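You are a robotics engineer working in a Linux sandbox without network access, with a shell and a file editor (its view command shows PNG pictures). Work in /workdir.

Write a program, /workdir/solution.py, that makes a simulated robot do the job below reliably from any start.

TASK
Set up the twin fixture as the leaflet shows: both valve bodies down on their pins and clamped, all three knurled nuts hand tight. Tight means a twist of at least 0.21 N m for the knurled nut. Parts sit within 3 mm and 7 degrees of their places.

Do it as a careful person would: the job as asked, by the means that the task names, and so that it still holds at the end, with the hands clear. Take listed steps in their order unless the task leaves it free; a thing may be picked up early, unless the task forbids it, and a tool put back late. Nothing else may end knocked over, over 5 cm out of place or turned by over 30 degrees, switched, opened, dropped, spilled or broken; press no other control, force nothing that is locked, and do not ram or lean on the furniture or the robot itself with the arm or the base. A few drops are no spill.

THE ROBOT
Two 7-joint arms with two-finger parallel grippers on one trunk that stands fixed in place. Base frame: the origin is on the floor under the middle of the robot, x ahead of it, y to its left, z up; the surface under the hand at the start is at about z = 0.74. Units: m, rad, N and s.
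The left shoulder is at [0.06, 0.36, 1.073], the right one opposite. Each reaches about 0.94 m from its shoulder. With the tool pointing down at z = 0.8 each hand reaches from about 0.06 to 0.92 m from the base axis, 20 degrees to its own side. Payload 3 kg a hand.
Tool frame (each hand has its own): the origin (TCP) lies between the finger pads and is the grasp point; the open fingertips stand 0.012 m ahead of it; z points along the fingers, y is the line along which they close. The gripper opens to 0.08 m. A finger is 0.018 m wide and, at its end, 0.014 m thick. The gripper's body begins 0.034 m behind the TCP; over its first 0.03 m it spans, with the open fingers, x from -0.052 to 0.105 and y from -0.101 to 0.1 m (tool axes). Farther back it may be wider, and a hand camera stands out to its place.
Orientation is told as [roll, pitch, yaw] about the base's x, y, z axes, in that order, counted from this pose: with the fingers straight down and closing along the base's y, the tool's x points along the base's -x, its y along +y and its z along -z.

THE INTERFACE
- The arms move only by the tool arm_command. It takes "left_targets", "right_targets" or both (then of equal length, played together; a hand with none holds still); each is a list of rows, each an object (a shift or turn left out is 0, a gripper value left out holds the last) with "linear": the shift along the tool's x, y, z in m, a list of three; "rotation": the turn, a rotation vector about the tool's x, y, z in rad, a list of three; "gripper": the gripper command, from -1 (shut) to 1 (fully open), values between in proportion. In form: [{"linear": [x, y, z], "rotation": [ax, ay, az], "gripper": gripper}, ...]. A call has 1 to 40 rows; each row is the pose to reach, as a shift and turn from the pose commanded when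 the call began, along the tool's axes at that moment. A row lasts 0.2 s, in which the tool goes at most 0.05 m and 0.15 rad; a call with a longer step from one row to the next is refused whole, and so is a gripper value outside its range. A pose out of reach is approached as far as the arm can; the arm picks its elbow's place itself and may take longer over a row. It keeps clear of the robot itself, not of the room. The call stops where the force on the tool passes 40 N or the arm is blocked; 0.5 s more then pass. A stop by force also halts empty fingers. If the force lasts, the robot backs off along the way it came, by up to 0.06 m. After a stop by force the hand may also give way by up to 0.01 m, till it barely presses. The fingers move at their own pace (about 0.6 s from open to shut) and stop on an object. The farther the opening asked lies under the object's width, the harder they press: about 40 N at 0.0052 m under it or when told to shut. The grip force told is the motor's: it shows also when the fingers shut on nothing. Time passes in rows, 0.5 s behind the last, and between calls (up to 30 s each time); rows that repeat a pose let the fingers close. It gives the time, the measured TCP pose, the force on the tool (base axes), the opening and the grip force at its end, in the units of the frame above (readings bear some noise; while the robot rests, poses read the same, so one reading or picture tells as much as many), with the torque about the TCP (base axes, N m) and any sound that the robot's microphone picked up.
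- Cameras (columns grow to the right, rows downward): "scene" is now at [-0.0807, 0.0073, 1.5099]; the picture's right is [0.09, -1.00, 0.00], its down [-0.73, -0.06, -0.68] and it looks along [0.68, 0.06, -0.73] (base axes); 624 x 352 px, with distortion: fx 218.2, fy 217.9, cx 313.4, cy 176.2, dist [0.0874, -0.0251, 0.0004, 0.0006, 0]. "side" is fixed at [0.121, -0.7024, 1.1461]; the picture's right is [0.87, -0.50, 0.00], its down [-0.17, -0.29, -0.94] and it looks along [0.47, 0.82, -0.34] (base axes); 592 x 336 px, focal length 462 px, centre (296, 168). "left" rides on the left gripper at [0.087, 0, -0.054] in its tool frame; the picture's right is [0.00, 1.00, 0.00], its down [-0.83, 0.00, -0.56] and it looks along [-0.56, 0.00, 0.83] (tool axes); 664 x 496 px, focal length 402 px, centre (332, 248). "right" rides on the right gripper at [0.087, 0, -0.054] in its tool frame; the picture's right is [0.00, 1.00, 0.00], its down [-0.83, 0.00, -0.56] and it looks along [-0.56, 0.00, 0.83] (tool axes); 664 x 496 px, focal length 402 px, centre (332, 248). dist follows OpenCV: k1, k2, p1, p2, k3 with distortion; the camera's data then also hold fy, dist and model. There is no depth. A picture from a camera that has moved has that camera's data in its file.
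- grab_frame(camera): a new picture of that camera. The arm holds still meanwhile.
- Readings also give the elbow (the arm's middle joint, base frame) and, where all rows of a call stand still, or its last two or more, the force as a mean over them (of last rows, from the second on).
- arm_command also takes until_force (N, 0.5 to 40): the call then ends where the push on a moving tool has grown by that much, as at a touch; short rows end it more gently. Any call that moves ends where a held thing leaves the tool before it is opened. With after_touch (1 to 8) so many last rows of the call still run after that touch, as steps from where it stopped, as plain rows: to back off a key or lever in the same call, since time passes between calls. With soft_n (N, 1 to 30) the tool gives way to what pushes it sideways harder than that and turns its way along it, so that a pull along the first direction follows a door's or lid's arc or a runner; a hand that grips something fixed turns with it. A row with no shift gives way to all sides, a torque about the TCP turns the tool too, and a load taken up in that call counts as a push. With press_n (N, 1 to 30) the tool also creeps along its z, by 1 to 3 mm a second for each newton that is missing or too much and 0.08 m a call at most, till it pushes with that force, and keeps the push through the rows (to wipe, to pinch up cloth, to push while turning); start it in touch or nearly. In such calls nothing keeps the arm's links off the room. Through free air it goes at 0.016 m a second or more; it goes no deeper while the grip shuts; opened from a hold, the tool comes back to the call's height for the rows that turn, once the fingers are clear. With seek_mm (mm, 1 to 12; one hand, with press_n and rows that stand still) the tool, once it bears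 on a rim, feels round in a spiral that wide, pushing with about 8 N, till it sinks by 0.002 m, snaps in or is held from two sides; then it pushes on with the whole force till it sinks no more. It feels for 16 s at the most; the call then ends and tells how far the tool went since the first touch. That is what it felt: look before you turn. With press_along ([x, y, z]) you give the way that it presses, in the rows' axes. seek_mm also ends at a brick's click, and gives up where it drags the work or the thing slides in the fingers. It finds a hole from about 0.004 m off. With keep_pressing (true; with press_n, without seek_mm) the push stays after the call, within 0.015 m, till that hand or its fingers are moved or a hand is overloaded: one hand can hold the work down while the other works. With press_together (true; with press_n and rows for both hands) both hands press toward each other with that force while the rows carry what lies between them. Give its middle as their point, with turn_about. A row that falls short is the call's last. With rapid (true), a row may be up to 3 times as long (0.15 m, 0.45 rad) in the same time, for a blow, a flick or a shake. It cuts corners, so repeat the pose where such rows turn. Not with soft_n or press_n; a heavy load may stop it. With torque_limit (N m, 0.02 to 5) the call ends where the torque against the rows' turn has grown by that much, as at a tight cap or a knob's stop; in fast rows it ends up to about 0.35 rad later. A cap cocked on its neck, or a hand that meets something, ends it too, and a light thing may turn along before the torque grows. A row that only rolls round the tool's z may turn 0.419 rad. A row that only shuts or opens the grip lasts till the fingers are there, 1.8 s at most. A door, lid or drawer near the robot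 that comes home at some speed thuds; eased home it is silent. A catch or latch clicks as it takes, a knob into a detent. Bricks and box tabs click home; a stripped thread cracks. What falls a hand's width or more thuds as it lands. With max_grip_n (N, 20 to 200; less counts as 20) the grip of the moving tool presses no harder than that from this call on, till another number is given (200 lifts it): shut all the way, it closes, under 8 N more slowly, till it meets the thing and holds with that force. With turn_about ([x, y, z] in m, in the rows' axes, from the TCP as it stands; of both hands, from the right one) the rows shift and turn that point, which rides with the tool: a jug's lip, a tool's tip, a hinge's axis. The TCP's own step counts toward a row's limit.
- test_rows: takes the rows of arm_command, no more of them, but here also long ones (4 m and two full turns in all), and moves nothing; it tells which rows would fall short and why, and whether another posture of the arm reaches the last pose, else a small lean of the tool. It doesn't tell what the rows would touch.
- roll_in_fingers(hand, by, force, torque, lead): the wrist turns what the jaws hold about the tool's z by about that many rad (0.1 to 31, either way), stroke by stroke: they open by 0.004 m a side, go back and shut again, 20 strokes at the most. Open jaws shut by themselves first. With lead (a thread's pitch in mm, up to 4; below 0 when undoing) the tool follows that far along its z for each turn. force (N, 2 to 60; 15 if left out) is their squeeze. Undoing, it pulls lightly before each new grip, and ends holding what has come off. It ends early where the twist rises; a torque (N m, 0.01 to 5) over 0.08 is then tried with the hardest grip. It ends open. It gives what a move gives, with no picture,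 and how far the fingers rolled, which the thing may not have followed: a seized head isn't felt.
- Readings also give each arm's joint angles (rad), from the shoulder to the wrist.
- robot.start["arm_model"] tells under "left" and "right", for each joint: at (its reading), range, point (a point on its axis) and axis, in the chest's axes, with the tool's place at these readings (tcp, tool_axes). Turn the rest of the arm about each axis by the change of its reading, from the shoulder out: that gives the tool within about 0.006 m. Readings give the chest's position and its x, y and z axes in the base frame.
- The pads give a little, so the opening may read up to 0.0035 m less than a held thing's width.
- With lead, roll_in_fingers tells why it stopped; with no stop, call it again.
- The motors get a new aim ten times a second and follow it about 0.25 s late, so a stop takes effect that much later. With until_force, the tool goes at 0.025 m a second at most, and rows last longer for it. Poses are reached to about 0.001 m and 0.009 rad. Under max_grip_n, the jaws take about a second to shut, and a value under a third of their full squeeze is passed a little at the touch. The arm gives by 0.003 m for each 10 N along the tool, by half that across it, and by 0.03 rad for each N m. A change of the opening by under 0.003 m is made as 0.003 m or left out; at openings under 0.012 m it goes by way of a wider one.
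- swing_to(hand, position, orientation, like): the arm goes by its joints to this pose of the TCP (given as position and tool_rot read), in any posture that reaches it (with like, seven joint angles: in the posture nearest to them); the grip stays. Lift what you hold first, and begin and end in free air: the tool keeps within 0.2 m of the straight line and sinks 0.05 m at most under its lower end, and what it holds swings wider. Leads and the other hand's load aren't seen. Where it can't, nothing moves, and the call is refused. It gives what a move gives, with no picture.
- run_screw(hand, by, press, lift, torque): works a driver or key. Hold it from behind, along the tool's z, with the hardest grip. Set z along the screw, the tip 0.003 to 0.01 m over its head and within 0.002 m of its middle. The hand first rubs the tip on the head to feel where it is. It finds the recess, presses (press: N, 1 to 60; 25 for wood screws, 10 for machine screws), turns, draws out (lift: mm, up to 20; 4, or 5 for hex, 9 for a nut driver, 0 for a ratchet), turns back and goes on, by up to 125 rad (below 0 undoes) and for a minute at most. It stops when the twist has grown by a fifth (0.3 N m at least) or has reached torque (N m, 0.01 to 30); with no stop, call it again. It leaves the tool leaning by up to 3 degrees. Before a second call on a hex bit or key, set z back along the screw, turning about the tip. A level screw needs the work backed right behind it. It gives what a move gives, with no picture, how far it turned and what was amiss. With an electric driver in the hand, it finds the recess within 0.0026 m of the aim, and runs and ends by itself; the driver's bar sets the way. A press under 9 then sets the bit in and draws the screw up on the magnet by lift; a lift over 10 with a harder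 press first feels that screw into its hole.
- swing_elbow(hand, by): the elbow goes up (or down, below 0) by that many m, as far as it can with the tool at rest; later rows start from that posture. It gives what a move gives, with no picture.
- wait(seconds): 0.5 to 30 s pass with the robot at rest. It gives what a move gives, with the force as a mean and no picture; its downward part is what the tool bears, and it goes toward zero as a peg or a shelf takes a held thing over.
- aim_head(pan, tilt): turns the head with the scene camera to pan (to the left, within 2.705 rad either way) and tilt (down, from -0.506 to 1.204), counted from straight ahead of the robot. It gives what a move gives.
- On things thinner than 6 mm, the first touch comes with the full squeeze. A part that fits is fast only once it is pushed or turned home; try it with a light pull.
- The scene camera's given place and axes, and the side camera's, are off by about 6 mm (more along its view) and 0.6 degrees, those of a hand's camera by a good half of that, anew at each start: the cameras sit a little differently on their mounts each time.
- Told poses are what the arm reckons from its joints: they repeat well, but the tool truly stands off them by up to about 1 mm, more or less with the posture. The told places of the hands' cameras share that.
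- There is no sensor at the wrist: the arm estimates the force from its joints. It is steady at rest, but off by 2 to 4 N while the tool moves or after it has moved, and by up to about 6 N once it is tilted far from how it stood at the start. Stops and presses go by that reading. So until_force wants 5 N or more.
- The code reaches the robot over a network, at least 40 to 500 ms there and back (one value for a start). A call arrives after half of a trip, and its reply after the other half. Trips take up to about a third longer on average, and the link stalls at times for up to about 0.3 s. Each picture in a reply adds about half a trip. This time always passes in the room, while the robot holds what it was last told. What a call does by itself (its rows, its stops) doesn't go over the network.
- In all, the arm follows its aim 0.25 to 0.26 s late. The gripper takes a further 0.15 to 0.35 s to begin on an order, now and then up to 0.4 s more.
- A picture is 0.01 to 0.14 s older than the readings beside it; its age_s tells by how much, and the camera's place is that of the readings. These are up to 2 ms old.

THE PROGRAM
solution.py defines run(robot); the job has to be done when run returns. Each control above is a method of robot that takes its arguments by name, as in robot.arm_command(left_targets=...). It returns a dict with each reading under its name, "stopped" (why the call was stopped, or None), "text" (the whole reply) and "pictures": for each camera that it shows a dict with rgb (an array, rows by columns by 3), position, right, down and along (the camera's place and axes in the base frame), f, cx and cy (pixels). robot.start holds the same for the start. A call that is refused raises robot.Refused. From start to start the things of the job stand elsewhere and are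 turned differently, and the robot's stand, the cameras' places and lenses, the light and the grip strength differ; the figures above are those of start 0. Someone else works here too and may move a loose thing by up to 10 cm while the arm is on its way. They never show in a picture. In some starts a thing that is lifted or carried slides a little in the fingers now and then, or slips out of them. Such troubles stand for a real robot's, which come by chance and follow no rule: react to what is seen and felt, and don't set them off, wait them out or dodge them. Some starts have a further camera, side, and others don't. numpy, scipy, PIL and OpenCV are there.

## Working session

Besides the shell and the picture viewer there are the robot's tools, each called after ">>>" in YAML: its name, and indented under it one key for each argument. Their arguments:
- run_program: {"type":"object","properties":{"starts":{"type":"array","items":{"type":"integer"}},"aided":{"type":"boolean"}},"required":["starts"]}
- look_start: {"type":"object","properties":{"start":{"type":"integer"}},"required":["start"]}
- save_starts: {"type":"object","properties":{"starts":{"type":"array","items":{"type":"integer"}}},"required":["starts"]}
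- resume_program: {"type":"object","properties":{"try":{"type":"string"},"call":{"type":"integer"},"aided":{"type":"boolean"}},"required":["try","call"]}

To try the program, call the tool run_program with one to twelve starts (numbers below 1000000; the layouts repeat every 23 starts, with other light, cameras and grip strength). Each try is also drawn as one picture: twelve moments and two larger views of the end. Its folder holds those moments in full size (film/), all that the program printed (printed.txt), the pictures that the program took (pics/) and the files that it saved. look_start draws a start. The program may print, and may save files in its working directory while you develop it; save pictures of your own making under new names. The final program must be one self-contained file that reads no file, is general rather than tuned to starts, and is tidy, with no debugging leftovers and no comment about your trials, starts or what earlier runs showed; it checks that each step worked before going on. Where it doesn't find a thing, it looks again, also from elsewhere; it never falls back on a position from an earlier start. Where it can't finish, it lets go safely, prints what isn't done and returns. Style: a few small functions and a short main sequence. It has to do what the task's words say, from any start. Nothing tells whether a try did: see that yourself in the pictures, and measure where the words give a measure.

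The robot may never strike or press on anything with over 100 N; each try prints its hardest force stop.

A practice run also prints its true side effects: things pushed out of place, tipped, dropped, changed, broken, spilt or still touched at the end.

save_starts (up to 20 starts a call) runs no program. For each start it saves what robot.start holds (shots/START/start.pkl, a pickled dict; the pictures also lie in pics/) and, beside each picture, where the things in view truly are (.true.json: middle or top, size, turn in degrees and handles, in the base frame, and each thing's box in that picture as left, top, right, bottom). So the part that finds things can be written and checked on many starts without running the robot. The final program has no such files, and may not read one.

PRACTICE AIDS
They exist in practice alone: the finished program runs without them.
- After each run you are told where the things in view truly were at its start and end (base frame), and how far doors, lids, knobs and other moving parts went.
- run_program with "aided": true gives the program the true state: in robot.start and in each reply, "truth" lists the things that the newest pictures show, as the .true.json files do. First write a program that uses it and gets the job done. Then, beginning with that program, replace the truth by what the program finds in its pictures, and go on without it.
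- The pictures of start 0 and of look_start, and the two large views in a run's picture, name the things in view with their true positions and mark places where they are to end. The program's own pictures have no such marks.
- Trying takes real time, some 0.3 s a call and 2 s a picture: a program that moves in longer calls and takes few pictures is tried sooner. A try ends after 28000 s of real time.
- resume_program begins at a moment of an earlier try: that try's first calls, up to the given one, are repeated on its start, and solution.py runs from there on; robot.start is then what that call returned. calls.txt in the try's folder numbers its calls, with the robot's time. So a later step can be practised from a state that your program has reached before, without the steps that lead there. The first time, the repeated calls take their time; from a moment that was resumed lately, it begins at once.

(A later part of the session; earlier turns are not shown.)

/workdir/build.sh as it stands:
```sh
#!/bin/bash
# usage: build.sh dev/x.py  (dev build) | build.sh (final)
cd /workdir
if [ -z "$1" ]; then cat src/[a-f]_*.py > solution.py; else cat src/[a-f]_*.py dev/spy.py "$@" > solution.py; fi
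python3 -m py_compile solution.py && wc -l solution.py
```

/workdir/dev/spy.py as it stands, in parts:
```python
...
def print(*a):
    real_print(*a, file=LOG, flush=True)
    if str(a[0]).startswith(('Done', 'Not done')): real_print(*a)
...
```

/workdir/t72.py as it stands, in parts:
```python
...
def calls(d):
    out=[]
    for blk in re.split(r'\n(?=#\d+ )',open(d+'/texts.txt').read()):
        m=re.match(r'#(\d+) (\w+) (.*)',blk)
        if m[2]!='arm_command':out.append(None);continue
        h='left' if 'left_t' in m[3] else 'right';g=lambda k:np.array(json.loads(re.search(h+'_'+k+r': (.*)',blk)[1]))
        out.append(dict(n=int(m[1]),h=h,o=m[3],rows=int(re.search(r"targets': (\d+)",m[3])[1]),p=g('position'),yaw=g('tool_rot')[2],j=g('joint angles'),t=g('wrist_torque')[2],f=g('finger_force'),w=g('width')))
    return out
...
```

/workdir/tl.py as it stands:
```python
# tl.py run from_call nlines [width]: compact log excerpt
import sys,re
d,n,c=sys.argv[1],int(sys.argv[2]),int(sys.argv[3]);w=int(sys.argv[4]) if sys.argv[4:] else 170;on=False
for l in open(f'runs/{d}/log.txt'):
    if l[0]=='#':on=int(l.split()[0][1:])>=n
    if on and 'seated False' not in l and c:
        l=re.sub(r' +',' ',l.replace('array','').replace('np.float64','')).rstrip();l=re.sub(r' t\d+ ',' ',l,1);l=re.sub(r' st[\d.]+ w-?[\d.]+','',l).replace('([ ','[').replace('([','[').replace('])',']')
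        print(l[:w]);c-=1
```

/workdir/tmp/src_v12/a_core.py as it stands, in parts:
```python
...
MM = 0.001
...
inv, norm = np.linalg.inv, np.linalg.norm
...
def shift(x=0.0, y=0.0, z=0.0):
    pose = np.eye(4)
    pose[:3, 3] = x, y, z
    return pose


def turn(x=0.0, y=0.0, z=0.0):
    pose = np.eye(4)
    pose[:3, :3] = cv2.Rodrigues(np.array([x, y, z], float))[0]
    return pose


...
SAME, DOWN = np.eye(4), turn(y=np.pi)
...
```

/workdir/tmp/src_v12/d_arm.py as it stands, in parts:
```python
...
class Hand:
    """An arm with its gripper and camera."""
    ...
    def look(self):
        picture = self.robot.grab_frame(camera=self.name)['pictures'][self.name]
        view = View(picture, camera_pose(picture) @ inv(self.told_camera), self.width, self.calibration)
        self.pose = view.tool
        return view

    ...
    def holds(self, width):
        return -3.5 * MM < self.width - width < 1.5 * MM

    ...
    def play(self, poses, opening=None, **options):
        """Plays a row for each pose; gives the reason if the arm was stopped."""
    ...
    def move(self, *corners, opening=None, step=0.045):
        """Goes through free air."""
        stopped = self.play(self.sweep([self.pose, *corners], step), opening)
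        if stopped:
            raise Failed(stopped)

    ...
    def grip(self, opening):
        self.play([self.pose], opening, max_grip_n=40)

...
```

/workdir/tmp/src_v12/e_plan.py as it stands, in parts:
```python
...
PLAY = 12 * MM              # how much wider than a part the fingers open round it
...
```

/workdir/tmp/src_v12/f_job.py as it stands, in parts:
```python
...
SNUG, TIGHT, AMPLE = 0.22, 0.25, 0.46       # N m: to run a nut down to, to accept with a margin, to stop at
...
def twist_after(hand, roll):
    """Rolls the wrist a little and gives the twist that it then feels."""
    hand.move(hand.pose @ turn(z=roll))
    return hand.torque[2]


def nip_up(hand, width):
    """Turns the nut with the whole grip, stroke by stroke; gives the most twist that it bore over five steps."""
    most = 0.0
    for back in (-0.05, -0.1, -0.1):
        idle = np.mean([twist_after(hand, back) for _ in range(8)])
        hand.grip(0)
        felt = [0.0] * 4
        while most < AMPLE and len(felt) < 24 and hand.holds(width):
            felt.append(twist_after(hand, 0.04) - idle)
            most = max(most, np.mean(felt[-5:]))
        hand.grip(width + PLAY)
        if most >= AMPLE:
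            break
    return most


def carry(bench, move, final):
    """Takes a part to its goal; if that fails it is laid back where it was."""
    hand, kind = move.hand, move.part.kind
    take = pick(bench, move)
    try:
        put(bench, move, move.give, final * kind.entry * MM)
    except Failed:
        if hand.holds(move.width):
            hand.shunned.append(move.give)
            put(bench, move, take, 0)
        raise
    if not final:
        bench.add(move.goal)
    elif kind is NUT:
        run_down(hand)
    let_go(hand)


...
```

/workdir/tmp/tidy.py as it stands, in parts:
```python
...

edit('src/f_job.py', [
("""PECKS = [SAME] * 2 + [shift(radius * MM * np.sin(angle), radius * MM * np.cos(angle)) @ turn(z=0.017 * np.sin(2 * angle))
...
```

```bash
cd /workdir && cat > t73.py <<'E'
from t72 import *
def strokes(d):
    C=calls(d);S=[];i=0
    while i<len(C):
        c=C[i]
        if c and 'max_grip_n' in c['o'] and c['f']>10 and .027<c['w']<.031 and i>8 and all(x and x['rows']==1 and x['f']<2 for x in C[i-8:i]):
            j=i+1
            while C[j] and 'max_grip_n' not in C[j]['o']:j+=1
            if j-i>15:S.append(dict(y=c['p'][1],f=c['f'],yaw=np.unwrap([x['yaw'] for x in C[i+1:j]]),t=np.array([x['t'] for x in C[i+1:j]]),w=np.array([x['w'] for x in C[i+1:j]]),h=c['h']))
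            i=j
        i+=1
    return S
S=[dict(s,d=d) for d in sorted(glob.glob('runs/02[234]_*')+glob.glob('runs/019_*')) for s in strokes(d)]
nuts={}
for s in S:nuts.setdefault((s['d'],round(s['y']/.05+.0),s['h']),[]).append(s)
def power(L,n):return abs(sum((np.diff(s['t'][2:])*np.exp(1j*n*s['yaw'][3:])).sum() for s in L))**2
print('period',{n:round(sum(power(L,n) for L in nuts.values())) for n in (8,10,12,14,16,18,20,24)})
for lo,hi in ((18,23),(23,26),(26,30),(30,36)):
    X=[];k=0
    for key,L in nuts.items():
        if not lo<L[0]['f']<=hi or len(L)<3:continue
        k+=1
        for a in range(len(L)):      # phase from the other strokes only: no selection bias
            z=sum((np.diff(s['t'][2:])*np.exp(1j*12*s['yaw'][3:])).sum() for b,s in enumerate(L) if b!=a and b>0)
            if a>0:X+=[((np.angle(z)-12*y)%(2*np.pi),t) for y,t in zip(L[a]['yaw'][3:],L[a]['t'][3:])]
    X=np.array(X)
    if k:print(lo,hi,k,'nuts',np.array([X[(X[:,0]*12/2/np.pi).astype(int)==b,1].mean() for b in range(12)]),'mean %.2f'%X[:,1].mean())
print(sorted({(round(L[0]['f']),k[0][-3:]) for k,L in nuts.items()}))
E
python3 t73.py
```

```text
period {8: 79, 10: 116, 12: 125, 14: 104, 16: 77, 18: 70, 20: 86, 24: 108}
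18 23 27 nuts [0.18 0.23 0.21 0.19 0.16 0.13 0.11 0.08 0.06 0.06 0.07 0.14] mean 0.13
23 26 10 nuts [0.2  0.24 0.25 0.21 0.17 0.17 0.12 0.07 0.04 0.04 0.1  0.15] mean 0.14
26 30 18 nuts [0.27 0.32 0.27 0.26 0.22 0.2  0.18 0.1  0.07 0.08 0.13 0.19] mean 0.19
30 36 14 nuts [0.31 0.34 0.36 0.33 0.3  0.26 0.23 0.18 0.12 0.13 0.2  0.25] mean 0.25Traceback (most recent call last):
  File "/workdir/t73.py", line 28, in <module>
    print(sorted({(round(L[0]['f']),k[0][-3:]) for k,L in nuts.items()}))
                   ~~~~~^^^^^^^^^^^
TypeError: type numpy.ndarray doesn't define __round__ method
```

```bash
cd /workdir && sed -i '$d' t73.py && cat >> t73.py <<'E'
F={}
for d in sorted(glob.glob('runs/02[234]_*')+glob.glob('runs/019_*')):
    C=[c for c in calls(d) if c];F[d[5:8]+'_'+d[-3:]]=(round(float(np.median([c['f'] for c in C if c['f']>10 and .027<c['w']<.031])),1),C[-1]['n'])
print(sorted((v[0],k,v[1]) for k,v in F.items()))
E
python3 t73.py | tail -1; grep -h "twist 0" runs/024_start123/log.txt runs/024_start141/log.txt runs/024_start151/log.txt | cut -c1-200; ls dev
```

```text
[(20.0, '024_135', 554), (20.9, '024_140', 662), (21.0, '019_110', 1723), (21.0, '022_110', 572), (21.0, '024_138', 830), (21.9, '023_122', 566), (22.0, '019_102', 618), (22.0, '023_134', 567), (23.0, '024_142', 679), (23.9, '019_105', 588), (26.0, '019_111', 685), (26.0, '023_124', 558), (26.0, '023_131', 575), (27.0, '019_101', 558), (27.0, '024_136', 574), (27.0, '024_137', 486), (28.0, '024_139', 595), (28.9, '023_129', 502), (29.9, '023_132', 608), (30.0, '019_104', 551), (30.0, '023_127', 532), (31.9, '022_115', 447), (32.0, '022_119', 525), (32.9, '022_113', 466), (32.9, '024_133', 433), (33.0, '019_107', 440), (33.0, '022_107', 532), (33.9, '019_108', 521), (34.9, '023_123', 710), (35.0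, '024_123', 361), (35.9, '022_118', 559), (36.0, '023_125', 476), (36.0, '024_151', 371), (37.0, '019_106', 413), (38.0, '022_120', 465), (38.9, '019_109', 497), (39.0, '022_121', 604), (40.0, '022_117', 517), (41.0, '019_103', 383), (41.0, '022_112', 407), (41.9, '023_128', 441), (41.9, '024_128', 402), (42.0, '023_126', 473), (42.8, '023_130', 409), (42.8, '024_141', 382), (43.0, '019_100', 468), (43.0, '022_114', 419), (44.1, '022_116', 378)]
#291 t1052    twist 0.47 3 1 -3 -11 -12 -13 -10 -7 |35| -3 -7 -1 23 32 40 47 41 44 |0|
#325 t1094    twist 0.46 -9 -4 -9 -12 -11 -16 -8 -14 |35| 17 23 11 20 14 16 10 2 -4 6 0 10 32 34 20 42 41 42 |0|
#357 t1134    twist 0.46 -18 -16 -6 0 -2 -1 0 -6 |35| 10 7 1 2 -14 -12 -2 16 10 26 32 22 47 45 34 52 |0|
#318 t1192    twist 0.46 -6 -3 -11 -16 -8 -11 -6 4 |42| 20 10 -12 6 28 26 34 31 35 35 42 42 41 |0|
#350 t1226    twist 0.47 -8 2 -4 -11 -8 -5 -3 -7 |43| 15 30 31 32 20 11 2 -9 7 17 28 33 39 37 35 40 54 |0|
#378 t1257    twist 0.49 -11 -11 -13 -19 -20 -17 -13 -11 |43| -3 4 13 7 9 9 24 14 30 30 31 38 44 |0|
#313 t1236    twist 0.49 0 -1 1 -5 -6 -6 -7 -8 |36| 17 17 11 6 -1 -3 13 21 21 30 25 33 24 40 53 54 55 |0|
#337 t1267    twist 0.48 8 5 -2 1 5 8 8 11 |36| 26 15 19 42 47 45 57 55 66 |0|
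#367 t1314    twist 0.46 4 4 -3 -2 -7 4 9 8 |36| 14 10 3 27 29 24 29 36 34 42 49 42 56 54 |0|
drop.py
exp1.py
full.py
probe1.py
probe2.py
probe3.py
spy.py
tw.py
```

```bash
cd /workdir && cat dev/tw.py; grep -E "twist |roll |nut" runs/024_start135/log.txt | cut -c1-250; sed -n '255,275p' runs/024_start135/calls.txt | cut -c1-150
```

```text
def run(robot):
    import numpy as np
    def cmd(rot=0.0, lin=(0, 0, 0), g=None, n=1, **kw):
        row = {'linear': list(lin), 'rotation': [0, 0, rot]}
        if g is not None: row['gripper'] = g
        return robot.arm_command(**{name + '_targets': [row] * n}, **kw)
    name = 'left' if robot.start['left_position'][2] < robot.start['right_position'][2] else 'right'
    P = np.array(robot.start[name + '_position'])
    def nut():
        T = [t for t in robot.grab_frame(camera=name)['truth'] if 'nut' in t['name'] and norm(np.array(t['centre'])[:2] - P[:2]) < 0.02]
        return T[0] if T else None
    real_print(P, nut())
    opened = 2 * 0.040 / 0.08 - 1
    for k in range(2):
        idle = [cmd(-0.1)[name + '_wrist_torque'][2] for _ in range(8)]
        o = cmd(g=-1, max_grip_n=40)
        out = []
        for _ in range(28):
            t = cmd(0.03)[name + '_wrist_torque'][2]
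            n = nut()
            out.append(f'{t * 100:.0f}/{n and n["yaw"]}')
        real_print(o[name + '_finger_force'], o[name + '_width'], 'idle', np.round(np.array(idle) * 100), '\n   ', ' '.join(out))
        cmd(g=opened)
        real_print('open', nut())
#223 t563 knurled nut right c0.0 w30 (0.504,-0.389,0.019) y45 p-0 st0.372 w0.1 -> (0.640,-0.104,0.093) y75 p-0 st0.547 w0.1
#232 t653    roll [ 640.4 -104.7  827. ] 18.85 7 None
#233 t714    roll [ 641.5 -105.3  823.4] 15.708 6 None
#234 t737    roll [ 640.8 -104.7  823.1] 1.518 3 the twist at the wrist rose to the torque asked for
#238 t740 knurled nut right c0.0 w30 (0.631,-0.301,0.019) y47 p-0 st0.498 w-0.1 -> (0.640,0.000,0.093) y75 p-0 st0.595 w-0.0
#247 t829    roll [640.6  -0.6 831.2] 18.675 7 None
#248 t889    roll [640.5  -1.2 827.6] 15.708 6 None
#249 t913    roll [640.3  -1.  827.2] 1.518 3 the twist at the wrist rose to the torque asked for
#253 t916 knurled nut right c0.0 w30 (0.469,-0.136,0.019) y75 p-0 st0.394 w0.0 -> (0.640,0.104,0.093) y90 p-0 st0.655 w0.1
#262 t1002    roll [640.7 103.4 830.1] 18.5 7 None
#263 t1062    roll [640.8 103.3 827.2] 15.708 6 None
#264 t1086    roll [641.  103.1 826.6] 2.356 3 the twist at the wrist rose to the torque asked for
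#359 t1199    twist 0.32 23 11 20 18 26 24 20 21 |20| 42 41 27 23 22 26 6 4 26 36 39 28 28 36 29 29 30 24 21 15 |0| 11 12 15 19 15 13 8 8 |20| 36 33 31 33 16 19 12 8 14 37 37 40 31 35 25 24 26 19 30 19 |0| 6 10 -2 16 0 3 17 10 |20| 27 20 15 15 15 6 9
#455 t1320    twist 0.43 7 7 -18 -14 -12 -12 0 8 |20| 33 33 17 26 27 37 24 16 23 10 12 11 39 37 29 40 50 29 20 14 |0| 9 12 -8 -2 2 5 0 15 |20| 23 12 31 33 37 32 23 29 27 16 10 6 20 16 7 11 35 25 34 26 |0| -9 -12 -9 -1 3 -4 -6 -13 |20| -2 -1 2 -1 23 2
#550 t1432    twist 0.42 13 10 -10 -3 -9 -13 0 2 |20| 27 33 36 25 30 33 30 13 18 9 13 16 17 21 20 5 26 25 41 35 |0| -3 -15 3 -5 -13 2 -8 -7 |20| 11 15 20 8 8 36 39 47 31 28 21 8 2 8 9 10 6 13 3 38 |0| -5 15 23 -8 11 0 0 10 |20| 33 10 7 6 6 9 31 35 26
Done: all parts are seated and the nuts are tight.
255 921.2 s grab_frame
256 924.1 s arm_command
257 926.8 s arm_command
258 928.8 s arm_command
259 935.6 s arm_command
260 936.0 s grab_frame
261 939.2 s arm_command
262 1002.5 s roll_in_fingers
263 1062.2 s roll_in_fingers
264 1086.2 s roll_in_fingers
265 1087.4 s arm_command
266 1088.9 s arm_command
267 1089.3 s grab_frame
268 1094.0 s arm_command
269 1096.4 s arm_command
270 1097.4 s arm_command
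271 1098.5 s arm_command
272 1099.6 s arm_command
273 1100.7 s arm_command
274 1101.8 s arm_command
275 1102.9 s arm_command
```

```bash
cd /workdir && cat > t74.py <<'E'
from t72 import *
exec(open('t73.py').read().split('def power')[0].split('\n',1)[1])
R=[]
for d in sorted({k[0] for k in nuts}):
    X=[]
    for key,L in nuts.items():
        if key[0]!=d or len(L)<3:continue
        z=sum((np.diff(s['t'][2:])*np.exp(1j*12*s['yaw'][3:])).sum() for s in L[1:])
        for s in L[1:]:X+=[((np.angle(z)-12*y)%(2*np.pi),t) for y,t in zip(s['yaw'][3:],s['t'][3:])];f=s['f']
    if not X:continue
    X=np.array(X);b=np.array([X[(X[:,0]*6/2/np.pi).astype(int)==i,1].mean() for i in range(6)])
    R.append((round(b.max(),2),d[5:8]+d[-4:],round(float(f)),len(X),round(X[:,1].mean(),2),b))
for r in sorted(R,key=lambda r:r[0]):print(*r)
E
python3 t74.py; grep -n "^#35[0-9] " runs/024_start138/texts.txt | cut -c1-100
```

```text
0.13 019t110 21 102 0.05 [ 0.13  0.13  0.07  0.   -0.01  0.01]
0.19 019t102 22 102 0.11 [0.19 0.15 0.11 0.09 0.06 0.06]
0.19 024t138 21 204 0.1 [0.19 0.14 0.12 0.07 0.02 0.08]
0.19 024t140 21 153 0.06 [ 0.19  0.11  0.08  0.05 -0.02  0.01]
0.2 024t136 27 102 0.1 [ 0.2   0.14  0.12  0.06 -0.01  0.03]
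0.21 023t131 26 102 0.1 [ 0.21  0.18  0.13  0.05 -0.02  0.07]
0.22 022t110 21 102 0.12 [0.17 0.22 0.13 0.1  0.06 0.06]
0.23 023t134 22 102 0.13 [0.2  0.23 0.13 0.09 0.1  0.07]
0.24 022t113 33 34 0.15 [ 0.24  0.22  0.15  0.08 -0.    0.01]
0.28 019t111 26 153 0.14 [0.24 0.28 0.18 0.11 0.04 0.1 ]
0.3 019t105 24 102 0.16 [0.3  0.24 0.18 0.07 0.04 0.16]
0.3 022t121 39 102 0.19 [0.3  0.29 0.21 0.12 0.07 0.1 ]
0.3 023t129 29 68 0.19 [0.3  0.26 0.24 0.16 0.04 0.13]
0.31 022t107 34 68 0.2 [ 0.31  0.31  0.23  0.11 -0.    0.12]
0.31 024t142 23 102 0.18 [0.31 0.26 0.21 0.12 0.06 0.16]
0.32 024t135 20 102 0.19 [0.32 0.28 0.21 0.16 0.12 0.1 ]
0.33 023t124 26 102 0.18 [0.33 0.26 0.2  0.15 0.06 0.09]
0.35 022t118 36 68 0.17 [ 0.35  0.31  0.19  0.1  -0.04  0.12]
0.35 024t139 28 102 0.24 [0.35 0.33 0.27 0.22 0.14 0.14]
0.37 023t122 22 102 0.29 [0.37 0.36 0.29 0.23 0.24 0.21]
0.38 023t123 35 66 0.21 [0.38 0.3  0.2  0.13 0.05 0.13]
0.38 024t137 27 68 0.29 [0.38 0.38 0.32 0.17 0.14 0.29]
0.39 019t100 43 34 0.18 [ 0.39  0.36  0.19  0.07 -0.04  0.25]
0.39 023t127 30 68 0.21 [0.39 0.33 0.2  0.16 0.04 0.21]
0.4 019t101 27 102 0.18 [0.4  0.31 0.18 0.08 0.02 0.16]
0.41 019t104 30 102 0.28 [0.39 0.41 0.29 0.25 0.21 0.22]
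0.45 023t132 30 68 0.29 [0.45 0.39 0.33 0.26 0.18 0.21]
0.47 019t109 39 34 0.25 [0.47 0.39 0.3  0.22 0.07 0.18]
0.47 023t126 42 32 0.27 [0.47 0.36 0.29 0.16 0.03 0.19]
0.48 022t117 40 34 0.29 [0.48 0.37 0.35 0.22 0.21 0.15]
0.5 022t119 32 68 0.34 [0.5  0.42 0.41 0.26 0.17 0.27]
0.58 022t114 43 34 0.41 [0.58 0.49 0.38 0.32 0.18 0.36]
0.61 023t125 36 34 0.33 [0.61 0.49 0.34 0.24 0.08 0.29]
5621:#350 arm_command {'left_targets': 1, 'max_grip_n': 40}
5645:#351 arm_command {'left_targets': 3}
5667:#352 grab_frame {'camera': 'left'}
5669:#353 arm_command {'left_targets': 22}
5693:#354 arm_command {'right_targets': 28}
5715:#355 arm_command {'right_targets': 7, 'until_force': 8}
5737:#356 arm_command {'right_targets': 1}
5759:#357 arm_command {'right_targets': 1}
5781:#358 arm_command {'right_targets': 1}
5803:#359 arm_command {'right_targets': 1}
```

```bash
cd /workdir && cat > dev/tw2.py <<'E'

def run(robot):
    name = 'left' if robot.start['left_position'][2] < robot.start['right_position'][2] else 'right'
    robot.start.setdefault('pictures', {})
    if name not in robot.start['pictures']: robot.start['pictures'] = robot.grab_frame(camera=name)['pictures']
    h = Hand(robot, name); h.look(); P0 = h.pose.copy(); W = 29.6 * MM
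    def nut():
        T = [t for t in robot.grab_frame(camera=name)['truth'] if 'nut' in t['name'] and norm(np.array(t['centre'])[:2] - P0[:2, 3]) < 0.02]
        return T[0]['yaw'] if T else None
    def stroke(sign, step, span=0.8, off=SAME, phase=0.0, **kw):
        h.move(P0 @ turn(z=-sign * (0.4 + phase)) @ off)
        h.grip(0)
        n = int(round(span / step)); w = h.width
        r = h.play([P0 @ turn(z=-sign * (0.4 + phase) + sign * step * (i + 1)) @ off for i in range(n)], **kw)
        h.grip(W + PLAY)
        return nut()
    real_print('start', nut())
    def trial(label, step, n=3, **kw):
        up = [stroke(1, step, phase=0.13 * i, **kw) for i in range(n)]
        down = [stroke(-1, step, phase=0.13 * i, **kw) for i in range(1)]
        real_print(label, up, 'back', down)
    trial('slow', 0.02)
    trial('mid', 0.1)
    trial('fast', 0.4)
    trial('fast long', 0.4, span=1.6)
    trial('rapid', 0.44, span=1.76, rapid=True)
    trial('slow', 0.02)
    for x in (2, 4, 6, 8, -4):
        trial(f'x{x}', 0.04, off=shift(x=x * MM))
    for z in (-3, -6, -9, 3):
        trial(f'z{z}', 0.04, off=shift(z=z * MM))
    trial('slow', 0.04)
E
./build.sh dev/tw2.py
```

```text
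1535 solution.py
```

>>> resume_program:
  try: "024_start138"
  call: 355
  aided: true

```text
start 138: the program ran to its end; ended at 1818 s after 323 calls; force stops 2, the hardest at 42 N; side effects: none; picture: runs/025_start138/film.png
truly, at the start (base frame, m): locating pin middle [0.449, 0.426, 0.757], turned -53.0 degrees; locating pin middle [0.574, 0.574, 0.757], turned -28.0 degrees; locating pin middle [0.435, -0.022, 0.757], turned 67.0 degrees; locating pin middle [0.49, 0.129, 0.757], turned 22.0 degrees; heel post middle [0.549, 0.28, 0.764], turned 95.0 degrees; valve body middle [0.522, 0.422, 0.75], turned 156.0 degrees; strap clamp middle [0.901, -0.158, 0.746], turned 54.0 degrees; heel post middle [0.704, 0.264, 0.764], turned 153.0 degrees; valve body middle [0.492, 0.203, 0.75], turned 110.0 degrees; strap clamp middle [0.498, -0.101, 0.746], turned -109.0 degrees; bridge clamp middle [0.827, -0.228, 0.748], turned -83.0 degrees; thick washer middle [0.695, -0.198, 0.763], turned -73.0 degrees; thick washer middle [0.712, -0.256, 0.763], turned -73.0 degrees; thick washer middle [0.729, -0.313, 0.763], turned -73.0 degrees; knurled nut middle [0.536, 0.087, 0.749], turned 170.0 degrees; knurled nut middle [0.483, -0.243, 0.749], turned 94.0 degrees
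truly, at the end (base frame, m): locating pin middle [0.64, 0.072, 0.765], turned -83.0 degrees; locating pin middle [0.64, 0.128, 0.765], turned -77.0 degrees; locating pin middle [0.64, 0.028, 0.765], turned 36.0 degrees; locating pin middle [0.64, 0.172, 0.765], turned 52.0 degrees; heel post middle [0.64, 0.234, 0.772], turned 74.0 degrees; valve body middle [0.64, 0.15, 0.78], turned 90.0 degrees; strap clamp middle [0.64, 0.212, 0.796], turned -90.0 degrees; heel post middle [0.64, -0.034, 0.772], turned 93.0 degrees; valve body middle [0.64, 0.049, 0.78], turned 90.0 degrees; strap clamp middle [0.639, -0.011, 0.796], turned 91.0 degrees; bridge clamp middle [0.641, 0.101, 0.793], turned -90.0 degrees; thick washer middle [0.64, 0.205, 0.804], turned -115.0 degrees; thick washer middle [0.64, 0.1, 0.804], turned -30.0 degrees; thick washer middle [0.639, -0.004, 0.804], turned -44.0 degrees; knurled nut middle [0.64, 0.204, 0.816], turned 148.0 degrees; knurled nut middle [0.64, -0.004, 0.816], turned 141.0 degrees
start 166.0
slow [150.0, 147.0, 146.0] back [148.0]
mid [147.0, 147.0, 146.0] back [172.0]
fast [143.0, 141.0, 139.0] back [172.0]
fast long [142.0, 138.0, 136.0] back [142.0]
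rapid [137.0, 134.0, 131.0] back [142.0]
slow [140.0, 139.0, 139.0] back [141.0]
x2 [140.0, 139.0, 139.0] back [140.0]
x4 [140.0, 139.0, 138.0] back [140.0]
x6 [139.0, 138.0, 137.0] back [139.0]
x8 [138.0, 138.0, 139.0] back [140.0]
x-4 [142.0, 141.0, 141.0] back [143.0]
z-3 [142.0, 141.0, 140.0] back [142.0]
z-6 [141.0, 140.0, 140.0] back [142.0]
z-9 [141.0, 140.0, 140.0] back [141.0]
z3 [140.0, 139.0, 139.0] back [141.0]
slow [140.0, 139.0, 139.0] back [141.0]
```

```bash
cd /workdir && python3 - <<'E'
s=open('dev/tw2.py').read()
s=s[:s.index("    def trial(")]+'''
    data = []
    for k in range(6):
        h.move(P0 @ turn(z=0.2)); h.grip(0); h.play([h.pose @ turn(z=-0.2 * i) for i in (1, 2, 3)]); h.grip(W + PLAY); y0 = nut()
        idle = np.mean([twist_after(h, -0.02) for _ in range(4)]); h.grip(0); out = []
        while len(out) < 20:
            t = twist_after(h, 0.04); y = nut(); out.append((y, t))
            if y is not None and y % 360 < 153: break
        h.grip(W + PLAY)
        real_print('from', y0, 'idle %.2f' % idle, ' '.join(f'{y:.0f}/{t * 100:.0f}' for y, t in out if y is not None))
    real_print('slow', [stroke(1, 0.04) for i in range(3)])
    real_print('fast 1.6', [stroke(1, 0.4, span=1.6, phase=0.4) for i in range(8)])
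    real_print('slow', [stroke(1, 0.04) for i in range(2)])
'''
open('dev/tw3.py','w').write(s)
E
./build.sh dev/tw3.py
```

```text
1533 solution.py
```

>>> resume_program:
  try: "024_start138"
  call: 355
  aided: true

```text
start 138: the program ran to its end; ended at 1529 s after 374 calls; force stops 0; side effects: none; picture: runs/026_start138/film.png
truly, at the start (base frame, m): locating pin middle [0.449, 0.426, 0.757], turned -53.0 degrees; locating pin middle [0.574, 0.574, 0.757], turned -28.0 degrees; locating pin middle [0.435, -0.022, 0.757], turned 67.0 degrees; locating pin middle [0.49, 0.129, 0.757], turned 22.0 degrees; heel post middle [0.549, 0.28, 0.764], turned 95.0 degrees; valve body middle [0.522, 0.422, 0.75], turned 156.0 degrees; strap clamp middle [0.901, -0.158, 0.746], turned 54.0 degrees; heel post middle [0.704, 0.264, 0.764], turned 153.0 degrees; valve body middle [0.492, 0.203, 0.75], turned 110.0 degrees; strap clamp middle [0.498, -0.101, 0.746], turned -109.0 degrees; bridge clamp middle [0.827, -0.228, 0.748], turned -83.0 degrees; thick washer middle [0.695, -0.198, 0.763], turned -73.0 degrees; thick washer middle [0.712, -0.256, 0.763], turned -73.0 degrees; thick washer middle [0.729, -0.313, 0.763], turned -73.0 degrees; knurled nut middle [0.536, 0.087, 0.749], turned 170.0 degrees; knurled nut middle [0.483, -0.243, 0.749], turned 94.0 degrees
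truly, at the end (base frame, m): locating pin middle [0.64, 0.028, 0.765], turned 36.0 degrees; locating pin middle [0.64, 0.172, 0.765], turned 52.0 degrees; heel post middle [0.64, 0.234, 0.772], turned 74.0 degrees; valve body middle [0.64, 0.15, 0.78], turned 90.0 degrees; strap clamp middle [0.64, 0.212, 0.796], turned -90.0 degrees; heel post middle [0.64, -0.034, 0.772], turned 94.0 degrees; valve body middle [0.64, 0.05, 0.78], turned 89.0 degrees; strap clamp middle [0.639, -0.011, 0.796], turned 91.0 degrees; bridge clamp middle [0.641, 0.101, 0.793], turned -90.0 degrees; thick washer middle [0.64, 0.205, 0.804], turned -115.0 degrees; thick washer middle [0.639, -0.004, 0.804], turned -44.0 degrees; knurled nut middle [0.64, 0.204, 0.816], turned 147.0 degrees; knurled nut middle [0.64, -0.004, 0.816], turned 129.0 degrees; knurled nut middle [0.64, 0.1, 0.816], turned -18.0 degrees; leaflet middle [0.874, 0.135, 0.873], turned -95.0 degrees; peg board middle [0.712, -0.256, 0.753], turned -73.0 degrees
start 166.0
from -159.0 idle 0.13 -161/25 -161/20 -161/13 -162/17 -164/16 -166/26 -169/20 -171/23 -173/24 -176/23 -178/26 -180/29 178/30 176/26 173/30 171/39 169/34 167/24 165/32 162/42
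from -164.0 idle 0.13 -166/24 -168/25 -170/25 -172/20 -173/18 -173/11 -174/10 -174/4 -174/3 -176/20 -178/21 180/25 177/25 175/21 173/23 171/28 169/24 167/33 165/35 162/40
from -163.0 idle 0.15 -165/22 -167/25 -170/26 -172/32 -174/33 -175/31 -175/24 -175/16 -175/12 -175/10 -178/17 -180/11 178/18 176/21 174/20 171/22 169/21 167/26 165/31 163/30
from -163.0 idle 0.13 -165/20 -168/17 -170/21 -172/21 -174/26 -174/25 -174/18 -174/17 -174/10 -176/16 -178/26 -180/26 178/29 176/32 174/31 171/30 169/26 167/36 165/38 163/31
from -163.0 idle 0.20 -165/27 -167/29 -169/20 -171/24 -174/28 -175/28 -175/33 -175/29 -175/23 -175/35 -178/31 -180/39 178/29 176/35 173/32 172/33 169/34 167/34 165/34 162/29
from -163.0 idle 0.17 -165/26 -167/31 -170/29 -172/28 -174/27 -174/23 -174/23 -174/13 -174/13 -176/23 -178/30 180/25 178/26 175/27 173/26 171/28 169/34 167/37 165/35 163/40
slow [149.0, 148.0, 147.0]
fast 1.6 [143.0, 140.0, 137.0, 136.0, 133.0, 131.0, 131.0, 129.0]
slow [129.0, 129.0]
```

```bash
cd /workdir && python3 - <<'E'
p='src/f_job.py';s=open(p).read()
old=s[s.index("def nip_up("):s.index("def carry(")]
new='''def flick(hand, width):
    """Gives the nut a brisk stroke, in which a weak grip bites harder on the knurl than in a slow one."""
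    hand.move(hand.pose @ turn(z=-1.2))
    hand.grip(0)
    hand.play([hand.pose @ turn(z=roll) for roll in (0.4, 0.8, 1.2)])
    hand.grip(width + PLAY)


def nip_up(hand, width):
    """Turns the nut with the whole grip, stroke by stroke; gives the most twist that it bore over five steps."""
    most = 0.0
    for back in (-0.05, -0.1, -0.1):
        idle = np.mean([twist_after(hand, back) for _ in range(8)])
        hand.grip(0)
        felt = [0.0] * 4
        while most < AMPLE and len(felt) < 24 and hand.holds(width):
            felt.append(twist_after(hand, 0.04) - idle)
            most = max(most, np.mean(felt[-5:]))
        hand.grip(width + PLAY)
        if most >= AMPLE:
            return most
    for _ in range(5):
        flick(hand, width)
    return most


'''
s=s.replace(old,new);open(p,'w').write(s)
E
for s in 133 142; do echo == $s; grep -vE "in hand|located|feel" runs/024_start$s/log.txt | cut -c1-200 | sed -n '1,200p' | grep -B2 -A6 -E "would not|fell short|grip missed" | cut -c1-190; done
```

```text
== 133
#148 t385    seated True [ 0.7  0.  -0.1] 0.88 
#150 t392 strap clamp right c0.4 w26 (0.441,-0.374,0.014) y96 p-0 st0.314 w0.9 -> (0.641,-0.112,0.064) y90 p-0 st0.547 w0.4
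strap clamp: the grip missed
#163 t421    seated False [0. 0. 0.] 0.0 
#163 t421    seated False [0. 0. 0.] 0.0 
#163 t421    seated False [0. 0. 0.] 0.0 
#163 t421    stray [(array([ -90.8, -333. ,  -14. ]), 0.91, 0), (array([-178.6, -430.7,  -14. ]), 0.97, 0)]
#163 t421    search -> False [(array([ 550. , -333.6,  746.3]), 0.91, 1), (array([ 462. , -431.2,  746.3]), 0.97, 1)] TRUE []
#164 t421 strap clamp right c0.4 w26 (0.462,-0.431,0.014) y95 p-0 st0.339 w1.0 -> (0.641,-0.112,0.064) y90 p-0 st0.547 w0.4
--
#255 t938    seated True [ 0.   0.2 -0.2] 0.72 
#257 t945 knurled nut left c0.0 w30 (0.474,-0.069,0.018) y-90 p-0 st0.520 w0.0 -> (0.641,0.103,0.093) y-75 p-0 st0.548 w-0.1
knurled nut: it would not go down
#277 t994    seated False [0. 0. 0.] 0.0 
#277 t994    seated False [0. 0. 0.] 0.0 
#277 t994    seated False [0. 0. 0.] 0.0 
#277 t994    stray [(array([-166.1,  -70.6,  -10.8]), 0.64, 0)]
#277 t994    search -> False [(array([474.7, -71.1, 749.5]), 0.64, 1)] TRUE []
#279 t1023 knurled nut right c0.0 w30 (0.475,-0.071,0.018) y51 p-0 st0.431 w-0.5 -> (0.641,0.103,0.093) y90 p-0 st0.656 w0.1
== 142
#158 t392    seated True [-0.2 -0.8 -0.2] 1.0 
#160 t399 heel post right c0.4 w16 (0.486,0.080,0.040) y90 p-0 st0.532 w-0.0 -> (0.640,-0.083,0.048) y75 p-0 st0.560 w0.1
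heel post: it would not go down
#183 t443    seated False [0. 0. 0.] 0.0 
#183 t443    seated False [0. 0. 0.] 0.0 
#183 t443    seated False [0. 0. 0.] 0.0 
#183 t443    stray [(array([-117.7,  410. ,    4.5]), 0.93, 0), (array([-147.8,   13.9,  -12.1]), 0.94, 90)]
#183 t443    search -> False [(array([522.9, 460.8, 765.2]), 0.93, 1), (array([492.3,  64.8, 748.6]), 0.94, 0)] TRUE []
#185 t457 heel post left c0.9 w16 (0.523,0.461,0.040) y-30 p5 st0.408 w0.0 -> (0.640,-0.084,0.048) y-60 p5 st0.663 w0.4
heel post: the arm fell short
#205 t503    seated False [0. 0. 0.] 0.0 
#205 t503    seated False [0. 0. 0.] 0.0 
#205 t503    seated False [0. 0. 0.] 0.0 
#205 t503    stray [(array([-147.8,   13.9,  -12.1]), 0.94, 90), (array([-119.2,  409.8,    4.5]), 0.95, 0)]
#205 t503    search -> False [(array([492.3,  64.8, 748.6]), 0.94, 0), (array([521.4, 460.6, 765.2]), 0.95, 1)] TRUE []
#206 t503    test: left hand would fall short: row 9, 10 (row 9: joint 1 at its end (1 is at the shoulder); short by 0.055 m and 0.192 rad; another posture of the arm reaches the last pose)
--
#322 t906    seated True [-0.4 -0.7 -0.2] 0.71 
#323 t906 knurled nut right c0.0 w30 (0.667,-0.168,0.019) y75 p-0 st0.559 w0.2 -> (0.640,0.051,0.094) y75 p-0 st0.624 w-0.1
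knurled nut: it would not go down
#343 t948    seated False [0. 0. 0.] 0.0 
#343 t948    seated False [0. 0. 0.] 0.0 
#343 t948    seated False [0. 0. 0.] 0.0 
#343 t948    stray [(array([-182.4, -118.7,  -10.8]), 0.73, 0), (array([  27.2, -218.1,  -10.8]), 0.66, 0)]
#343 t948    search -> False [(array([457.6, -67.9, 750. ]), 0.73, 1), (array([ 667. , -167.4,  750. ]), 0.66, 1)] TRUE []
#345 t973 knurled nut left c0.0 w30 (0.458,-0.068,0.019) y-91 p-0 st0.508 w0.0 -> (0.640,0.051,0.094) y-75 p-0 st0.570 w-0.0
```

```bash
cd /workdir && python3 tl.py 024_start142 160 45 170 2>/dev/null | head -60; echo; python3 tl.py 024_start133 257 22 170 2>/dev/null | head -24; echo;  python3 tl.py 024_start142 323 22 170 2>/dev/null | head -24
```

```text
#160 heel post right c0.4 w16 (0.486,0.080,0.040) y90 p-0 -> (0.640,-0.083,0.048) y75 p-0
#162 located [-0.5 -0.4 0. ] 0.0deg sc 0.95 loose 11
#167 in hand [0. 0. 0.] [0. 0. 0.] sc 0.12 w 14.7
#168 feel True [ 1.2 -0.2 23.5] F [-0.9, -0.3, 1.7]
#170 in hand [0. 0. 0.] [0. 0. 0.] sc 0.14 w 14.7
#172 in hand [0. 0. 0.] [0. 0. 0.] sc 0.00 w 14.7
#173 feel True [ 0.3 -0.4 11.3] F [-0.3, -1.5, 1.4]
heel post: it would not go down
#175 feel True [ 0.5 -0.7 195. ] F [0.5, -1.7, 0.7]
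#183 stray [([-117.7, 410. , 4.5], 0.93, 0), ([-147.8, 13.9, -12.1], 0.94, 90)]
#183 search -> False [([522.9, 460.8, 765.2], 0.93, 1), ([492.3, 64.8, 748.6], 0.94, 0)] TRUE []
#185 heel post left c0.9 w16 (0.523,0.461,0.040) y-30 p5 -> (0.640,-0.084,0.048) y-60 p5
#187 located [-1.3 -0.6 0. ] 0.0deg sc 0.95 loose 11
#195 in hand [-0.8 0.5 -0.3] [-0. -1.3 0. ] sc 0.82 w 15.1
#196 feel True [0.5 0.5 0.2] F [1.7, -0.5, 0.3]
heel post: the arm fell short
#197 feel True [ 0. -0.1 200. ] F [1.1, -0.3, 0.6]
#205 stray [([-147.8, 13.9, -12.1], 0.94, 90), ([-119.2, 409.8, 4.5], 0.95, 0)]
#205 search -> False [([492.3, 64.8, 748.6], 0.94, 0), ([521.4, 460.6, 765.2], 0.95, 1)] TRUE []
#206 test: left hand would fall short: row 9, 10 (row 9: joint 1 at its end (1 is at the shoulder); short by 0.055 m and 0.192 rad; another posture of the arm reaches the
#209 heel post left c0.9 w16 (0.522,0.460,0.040) y-15 p5 -> (0.640,-0.084,0.048) y-120 p5
#211 located [ 0.5 -0. 0. ] 0.0deg sc 0.98 loose 11
#217 in hand [ 0.6 0.8 -0.3] [-0.2 -1.3 -0. ] sc 0.81 w 15.1
#218 feel True [1. 0.7 1. ] F [1.9, -0.2, 0.1]
#221 seated True [ 0.3 -0.1 -0. ] 0.92
#222 heel post left c15.1 w16 (0.498,0.052,0.017) y-67 p40 -> (0.634,0.191,0.047) y-45 p-50
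#224 located [ 0.5 -0.6 0. ] 0.1deg sc 0.82 loose 10
#229 in hand [ 1.1 -0.7 -0.5] [-0.4 0.5 0.4] sc 0.75 w 14.9
#230 feel False [ 0.1 0.4 -0.9] F [0.0, -2.2, 6.1]
#233 seated True [-0.9 1.4 -0.2] 0.64
#235 bridge clamp right c0.3 w26 (0.446,-0.414,0.019) y94 p-0 -> (0.640,0.051,0.064) y90 p-0
#237 located [ 0.6 -0.7 0. ] 0.4deg sc 1.00 loose 9
#243 in hand [ 0.1 0.2 -2.4] [ 0.1 -0.6 0.1] sc 0.87 w 25.8
#244 feel False [ 1.2 -1. -0.8] F [1.5, -1.9, 3.0]
#247 seated True [ 0.4 -0.6 -0.2] 0.91
#248 strap clamp right c0.5 w26 (0.798,-0.420,0.015) y12 p-0 -> (0.640,-0.060,0.065) y90 p-0
#250 located [-0.8 -1. 0. ] 0.0deg sc 0.87 loose 8
#255 in hand [ 0. -0.5 -0.4] [0. 0.3 0.1] sc 0.64 w 25.8
#256 feel False [ 0.8 -1.2 -0.1] F [-1.6, -1.1, 4.0]
#259 seated True [ 0.5 0.6 -0.1] 0.87
#260 strap clamp right c0.9 w26 (0.605,-0.256,0.015) y10 p-0 -> (0.640,0.162,0.065) y90 p-0
#262 located [-0.1 -0.4 0. ] 0.1deg sc 0.84 loose 7
#267 in hand [ 0. 0.3 -0.4] [-0.1 0.6 0.3] sc 0.80 w 25.8
#268 feel False [ 0.4 -0.5 -0.5] F [-2.0, -1.5, 4.5]
#271 seated True [-0.2 0.7 -0.2] 0.86

#257 knurled nut left c0.0 w30 (0.474,-0.069,0.018) y-90 p-0 -> (0.641,0.103,0.093) y-75 p-0
#259 located [-0.4 0.1 0. ] 0.0deg sc 0.58 loose 1
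#264 in hand [0. 0. 0.] [0. 0. 0.] sc 0.12 w 28.2
#266 in hand [0. 0. 0.] [0. 0. 0.] sc 0.04 w 28.2
#267 feel True [ 0.1 0.4 11.4] F [0.6, -1.3, 0.0]
knurled nut: it would not go down
#269 feel True [ -0.4 0.2 195.2] F [-0.1, -2.6, 0.5]
#277 stray [([-166.1, -70.6, -10.8], 0.64, 0)]
#277 search -> False [([474.7, -71.1, 749.5], 0.64, 1)] TRUE []
#279 knurled nut right c0.0 w30 (0.475,-0.071,0.018) y51 p-0 -> (0.641,0.103,0.093) y90 p-0
#281 located [0.1 0.3 0. ] 0.0deg sc 0.68 loose 1
#286 in hand [ 0.1 0.2 -0.3] [0.1 0.3 0. ] sc 0.79 w 29.5
#287 feel True [ 0.7 0.6 -0.3] F [0.1, -0.1, 1.3]
#288 roll [640.2 103.5 829.9] 18.5 7 None
#289 roll [640. 104.2 827. ] 15.708 6 None
#290 roll [639.9 104.1 826.4] 1.937 3 the twist at the wrist rose to the torque asked for
#293 seated True [-0.2 0.1 -0.2] 0.73
#345 twist 0.49 -5 -6 -3 -1 -1 8 2 2 |33| 17 9 14 31 33 26 32 24 13 20 9 21 10 12 -2 17 30 48 26 29 |0| -5 -3 -18 -22 -14 2 -5 -2 |34| 22 14 21 10 2 8 37 57 42 60 |0|
#348 seated True [ 0. -0.2 -0.2] 0.56
#374 twist 0.47 -2 -11 -11 0 -13 -13 -4 12 |32| 17 22 7 -2 1 27 27 21 34 38 46 37 40 50 |0|
#377 seated True [-0.1 -0.2 -0.3] 0.71
#429 twist 0.47 3 12 6 5 6 8 12 10 |33| 26 29 36 38 34 31 28 21 28 13 31 45 53 38 38 45 47 52 59 48 |0| 28 19 25 30 14 10 11 6 |33| 30 23 15 29 63 72 60 60 67 |0|

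#323 knurled nut right c0.0 w30 (0.667,-0.168,0.019) y75 p-0 -> (0.640,0.051,0.094) y75 p-0
#325 located [-0.3 -1.7 0. ] 0.0deg sc 0.72 loose 2
#330 in hand [0. 0. 0.] [0. 0. 0.] sc 0.09 w 28.3
#332 in hand [0. 0. 0.] [0. 0. 0.] sc 0.13 w 28.3
#333 feel True [ 0.6 -0.8 11.1] F [-0.3, -0.5, -0.3]
knurled nut: it would not go down
#335 feel True [ -0.7 -0.1 195.1] F [-1.9, -0.6, -1.1]
#343 stray [([-182.4, -118.7, -10.8], 0.73, 0), [27.2, -218.1, -10.8], 0.66, 0)]
#343 search -> False [([457.6, -67.9, 750. ], 0.73, 1), [667. , -167.4, 750. ], 0.66, 1)] TRUE []
#345 knurled nut left c0.0 w30 (0.458,-0.068,0.019) y-91 p-0 -> (0.640,0.051,0.094) y-75 p-0
#347 located [ 0.4 -0.5 0. ] 0.0deg sc 0.59 loose 2
#352 in hand [ 0.2 -0.7 -0.4] [-0.1 0.5 0. ] sc 0.68 w 29.2
#353 feel False [ 0.7 0.1 -0.5] F [-1.1, 1.5, 4.4]
#354 roll [640.5 51.3 829.5] 18.675 7 None
#355 roll [640.9 50.9 825.1] 15.708 6 None
#356 roll [640.6 50.6 824.5] 1.518 3 the twist at the wrist rose to the torque asked for
#359 seated True [ 0.5 0.4 -0.2] 0.72
#361 knurled nut right c0.2 w30 (0.667,-0.167,0.019) y91 p-0 -> (0.640,0.155,0.094) y90 p-0
#363 located [-0.1 -0.6 0. ] 0.0deg sc 0.70 loose 1
#367 STOP [483.8 108.6 770.5] 0.0118 stopped in row 34 (right hand): the held thing left the tool; the commanded pose is now the measured one
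knurled nut: stopped in row 34 (right hand): the held thing left the tool; the commanded pose is now the measured one
#375 stray [([-154. , 19.8, -10.8], 0.68, 0)]
```

```bash
cd /workdir && ./build.sh dev/full.py && cp -r src tmp/src_v13
```

```text
1514 solution.py
```

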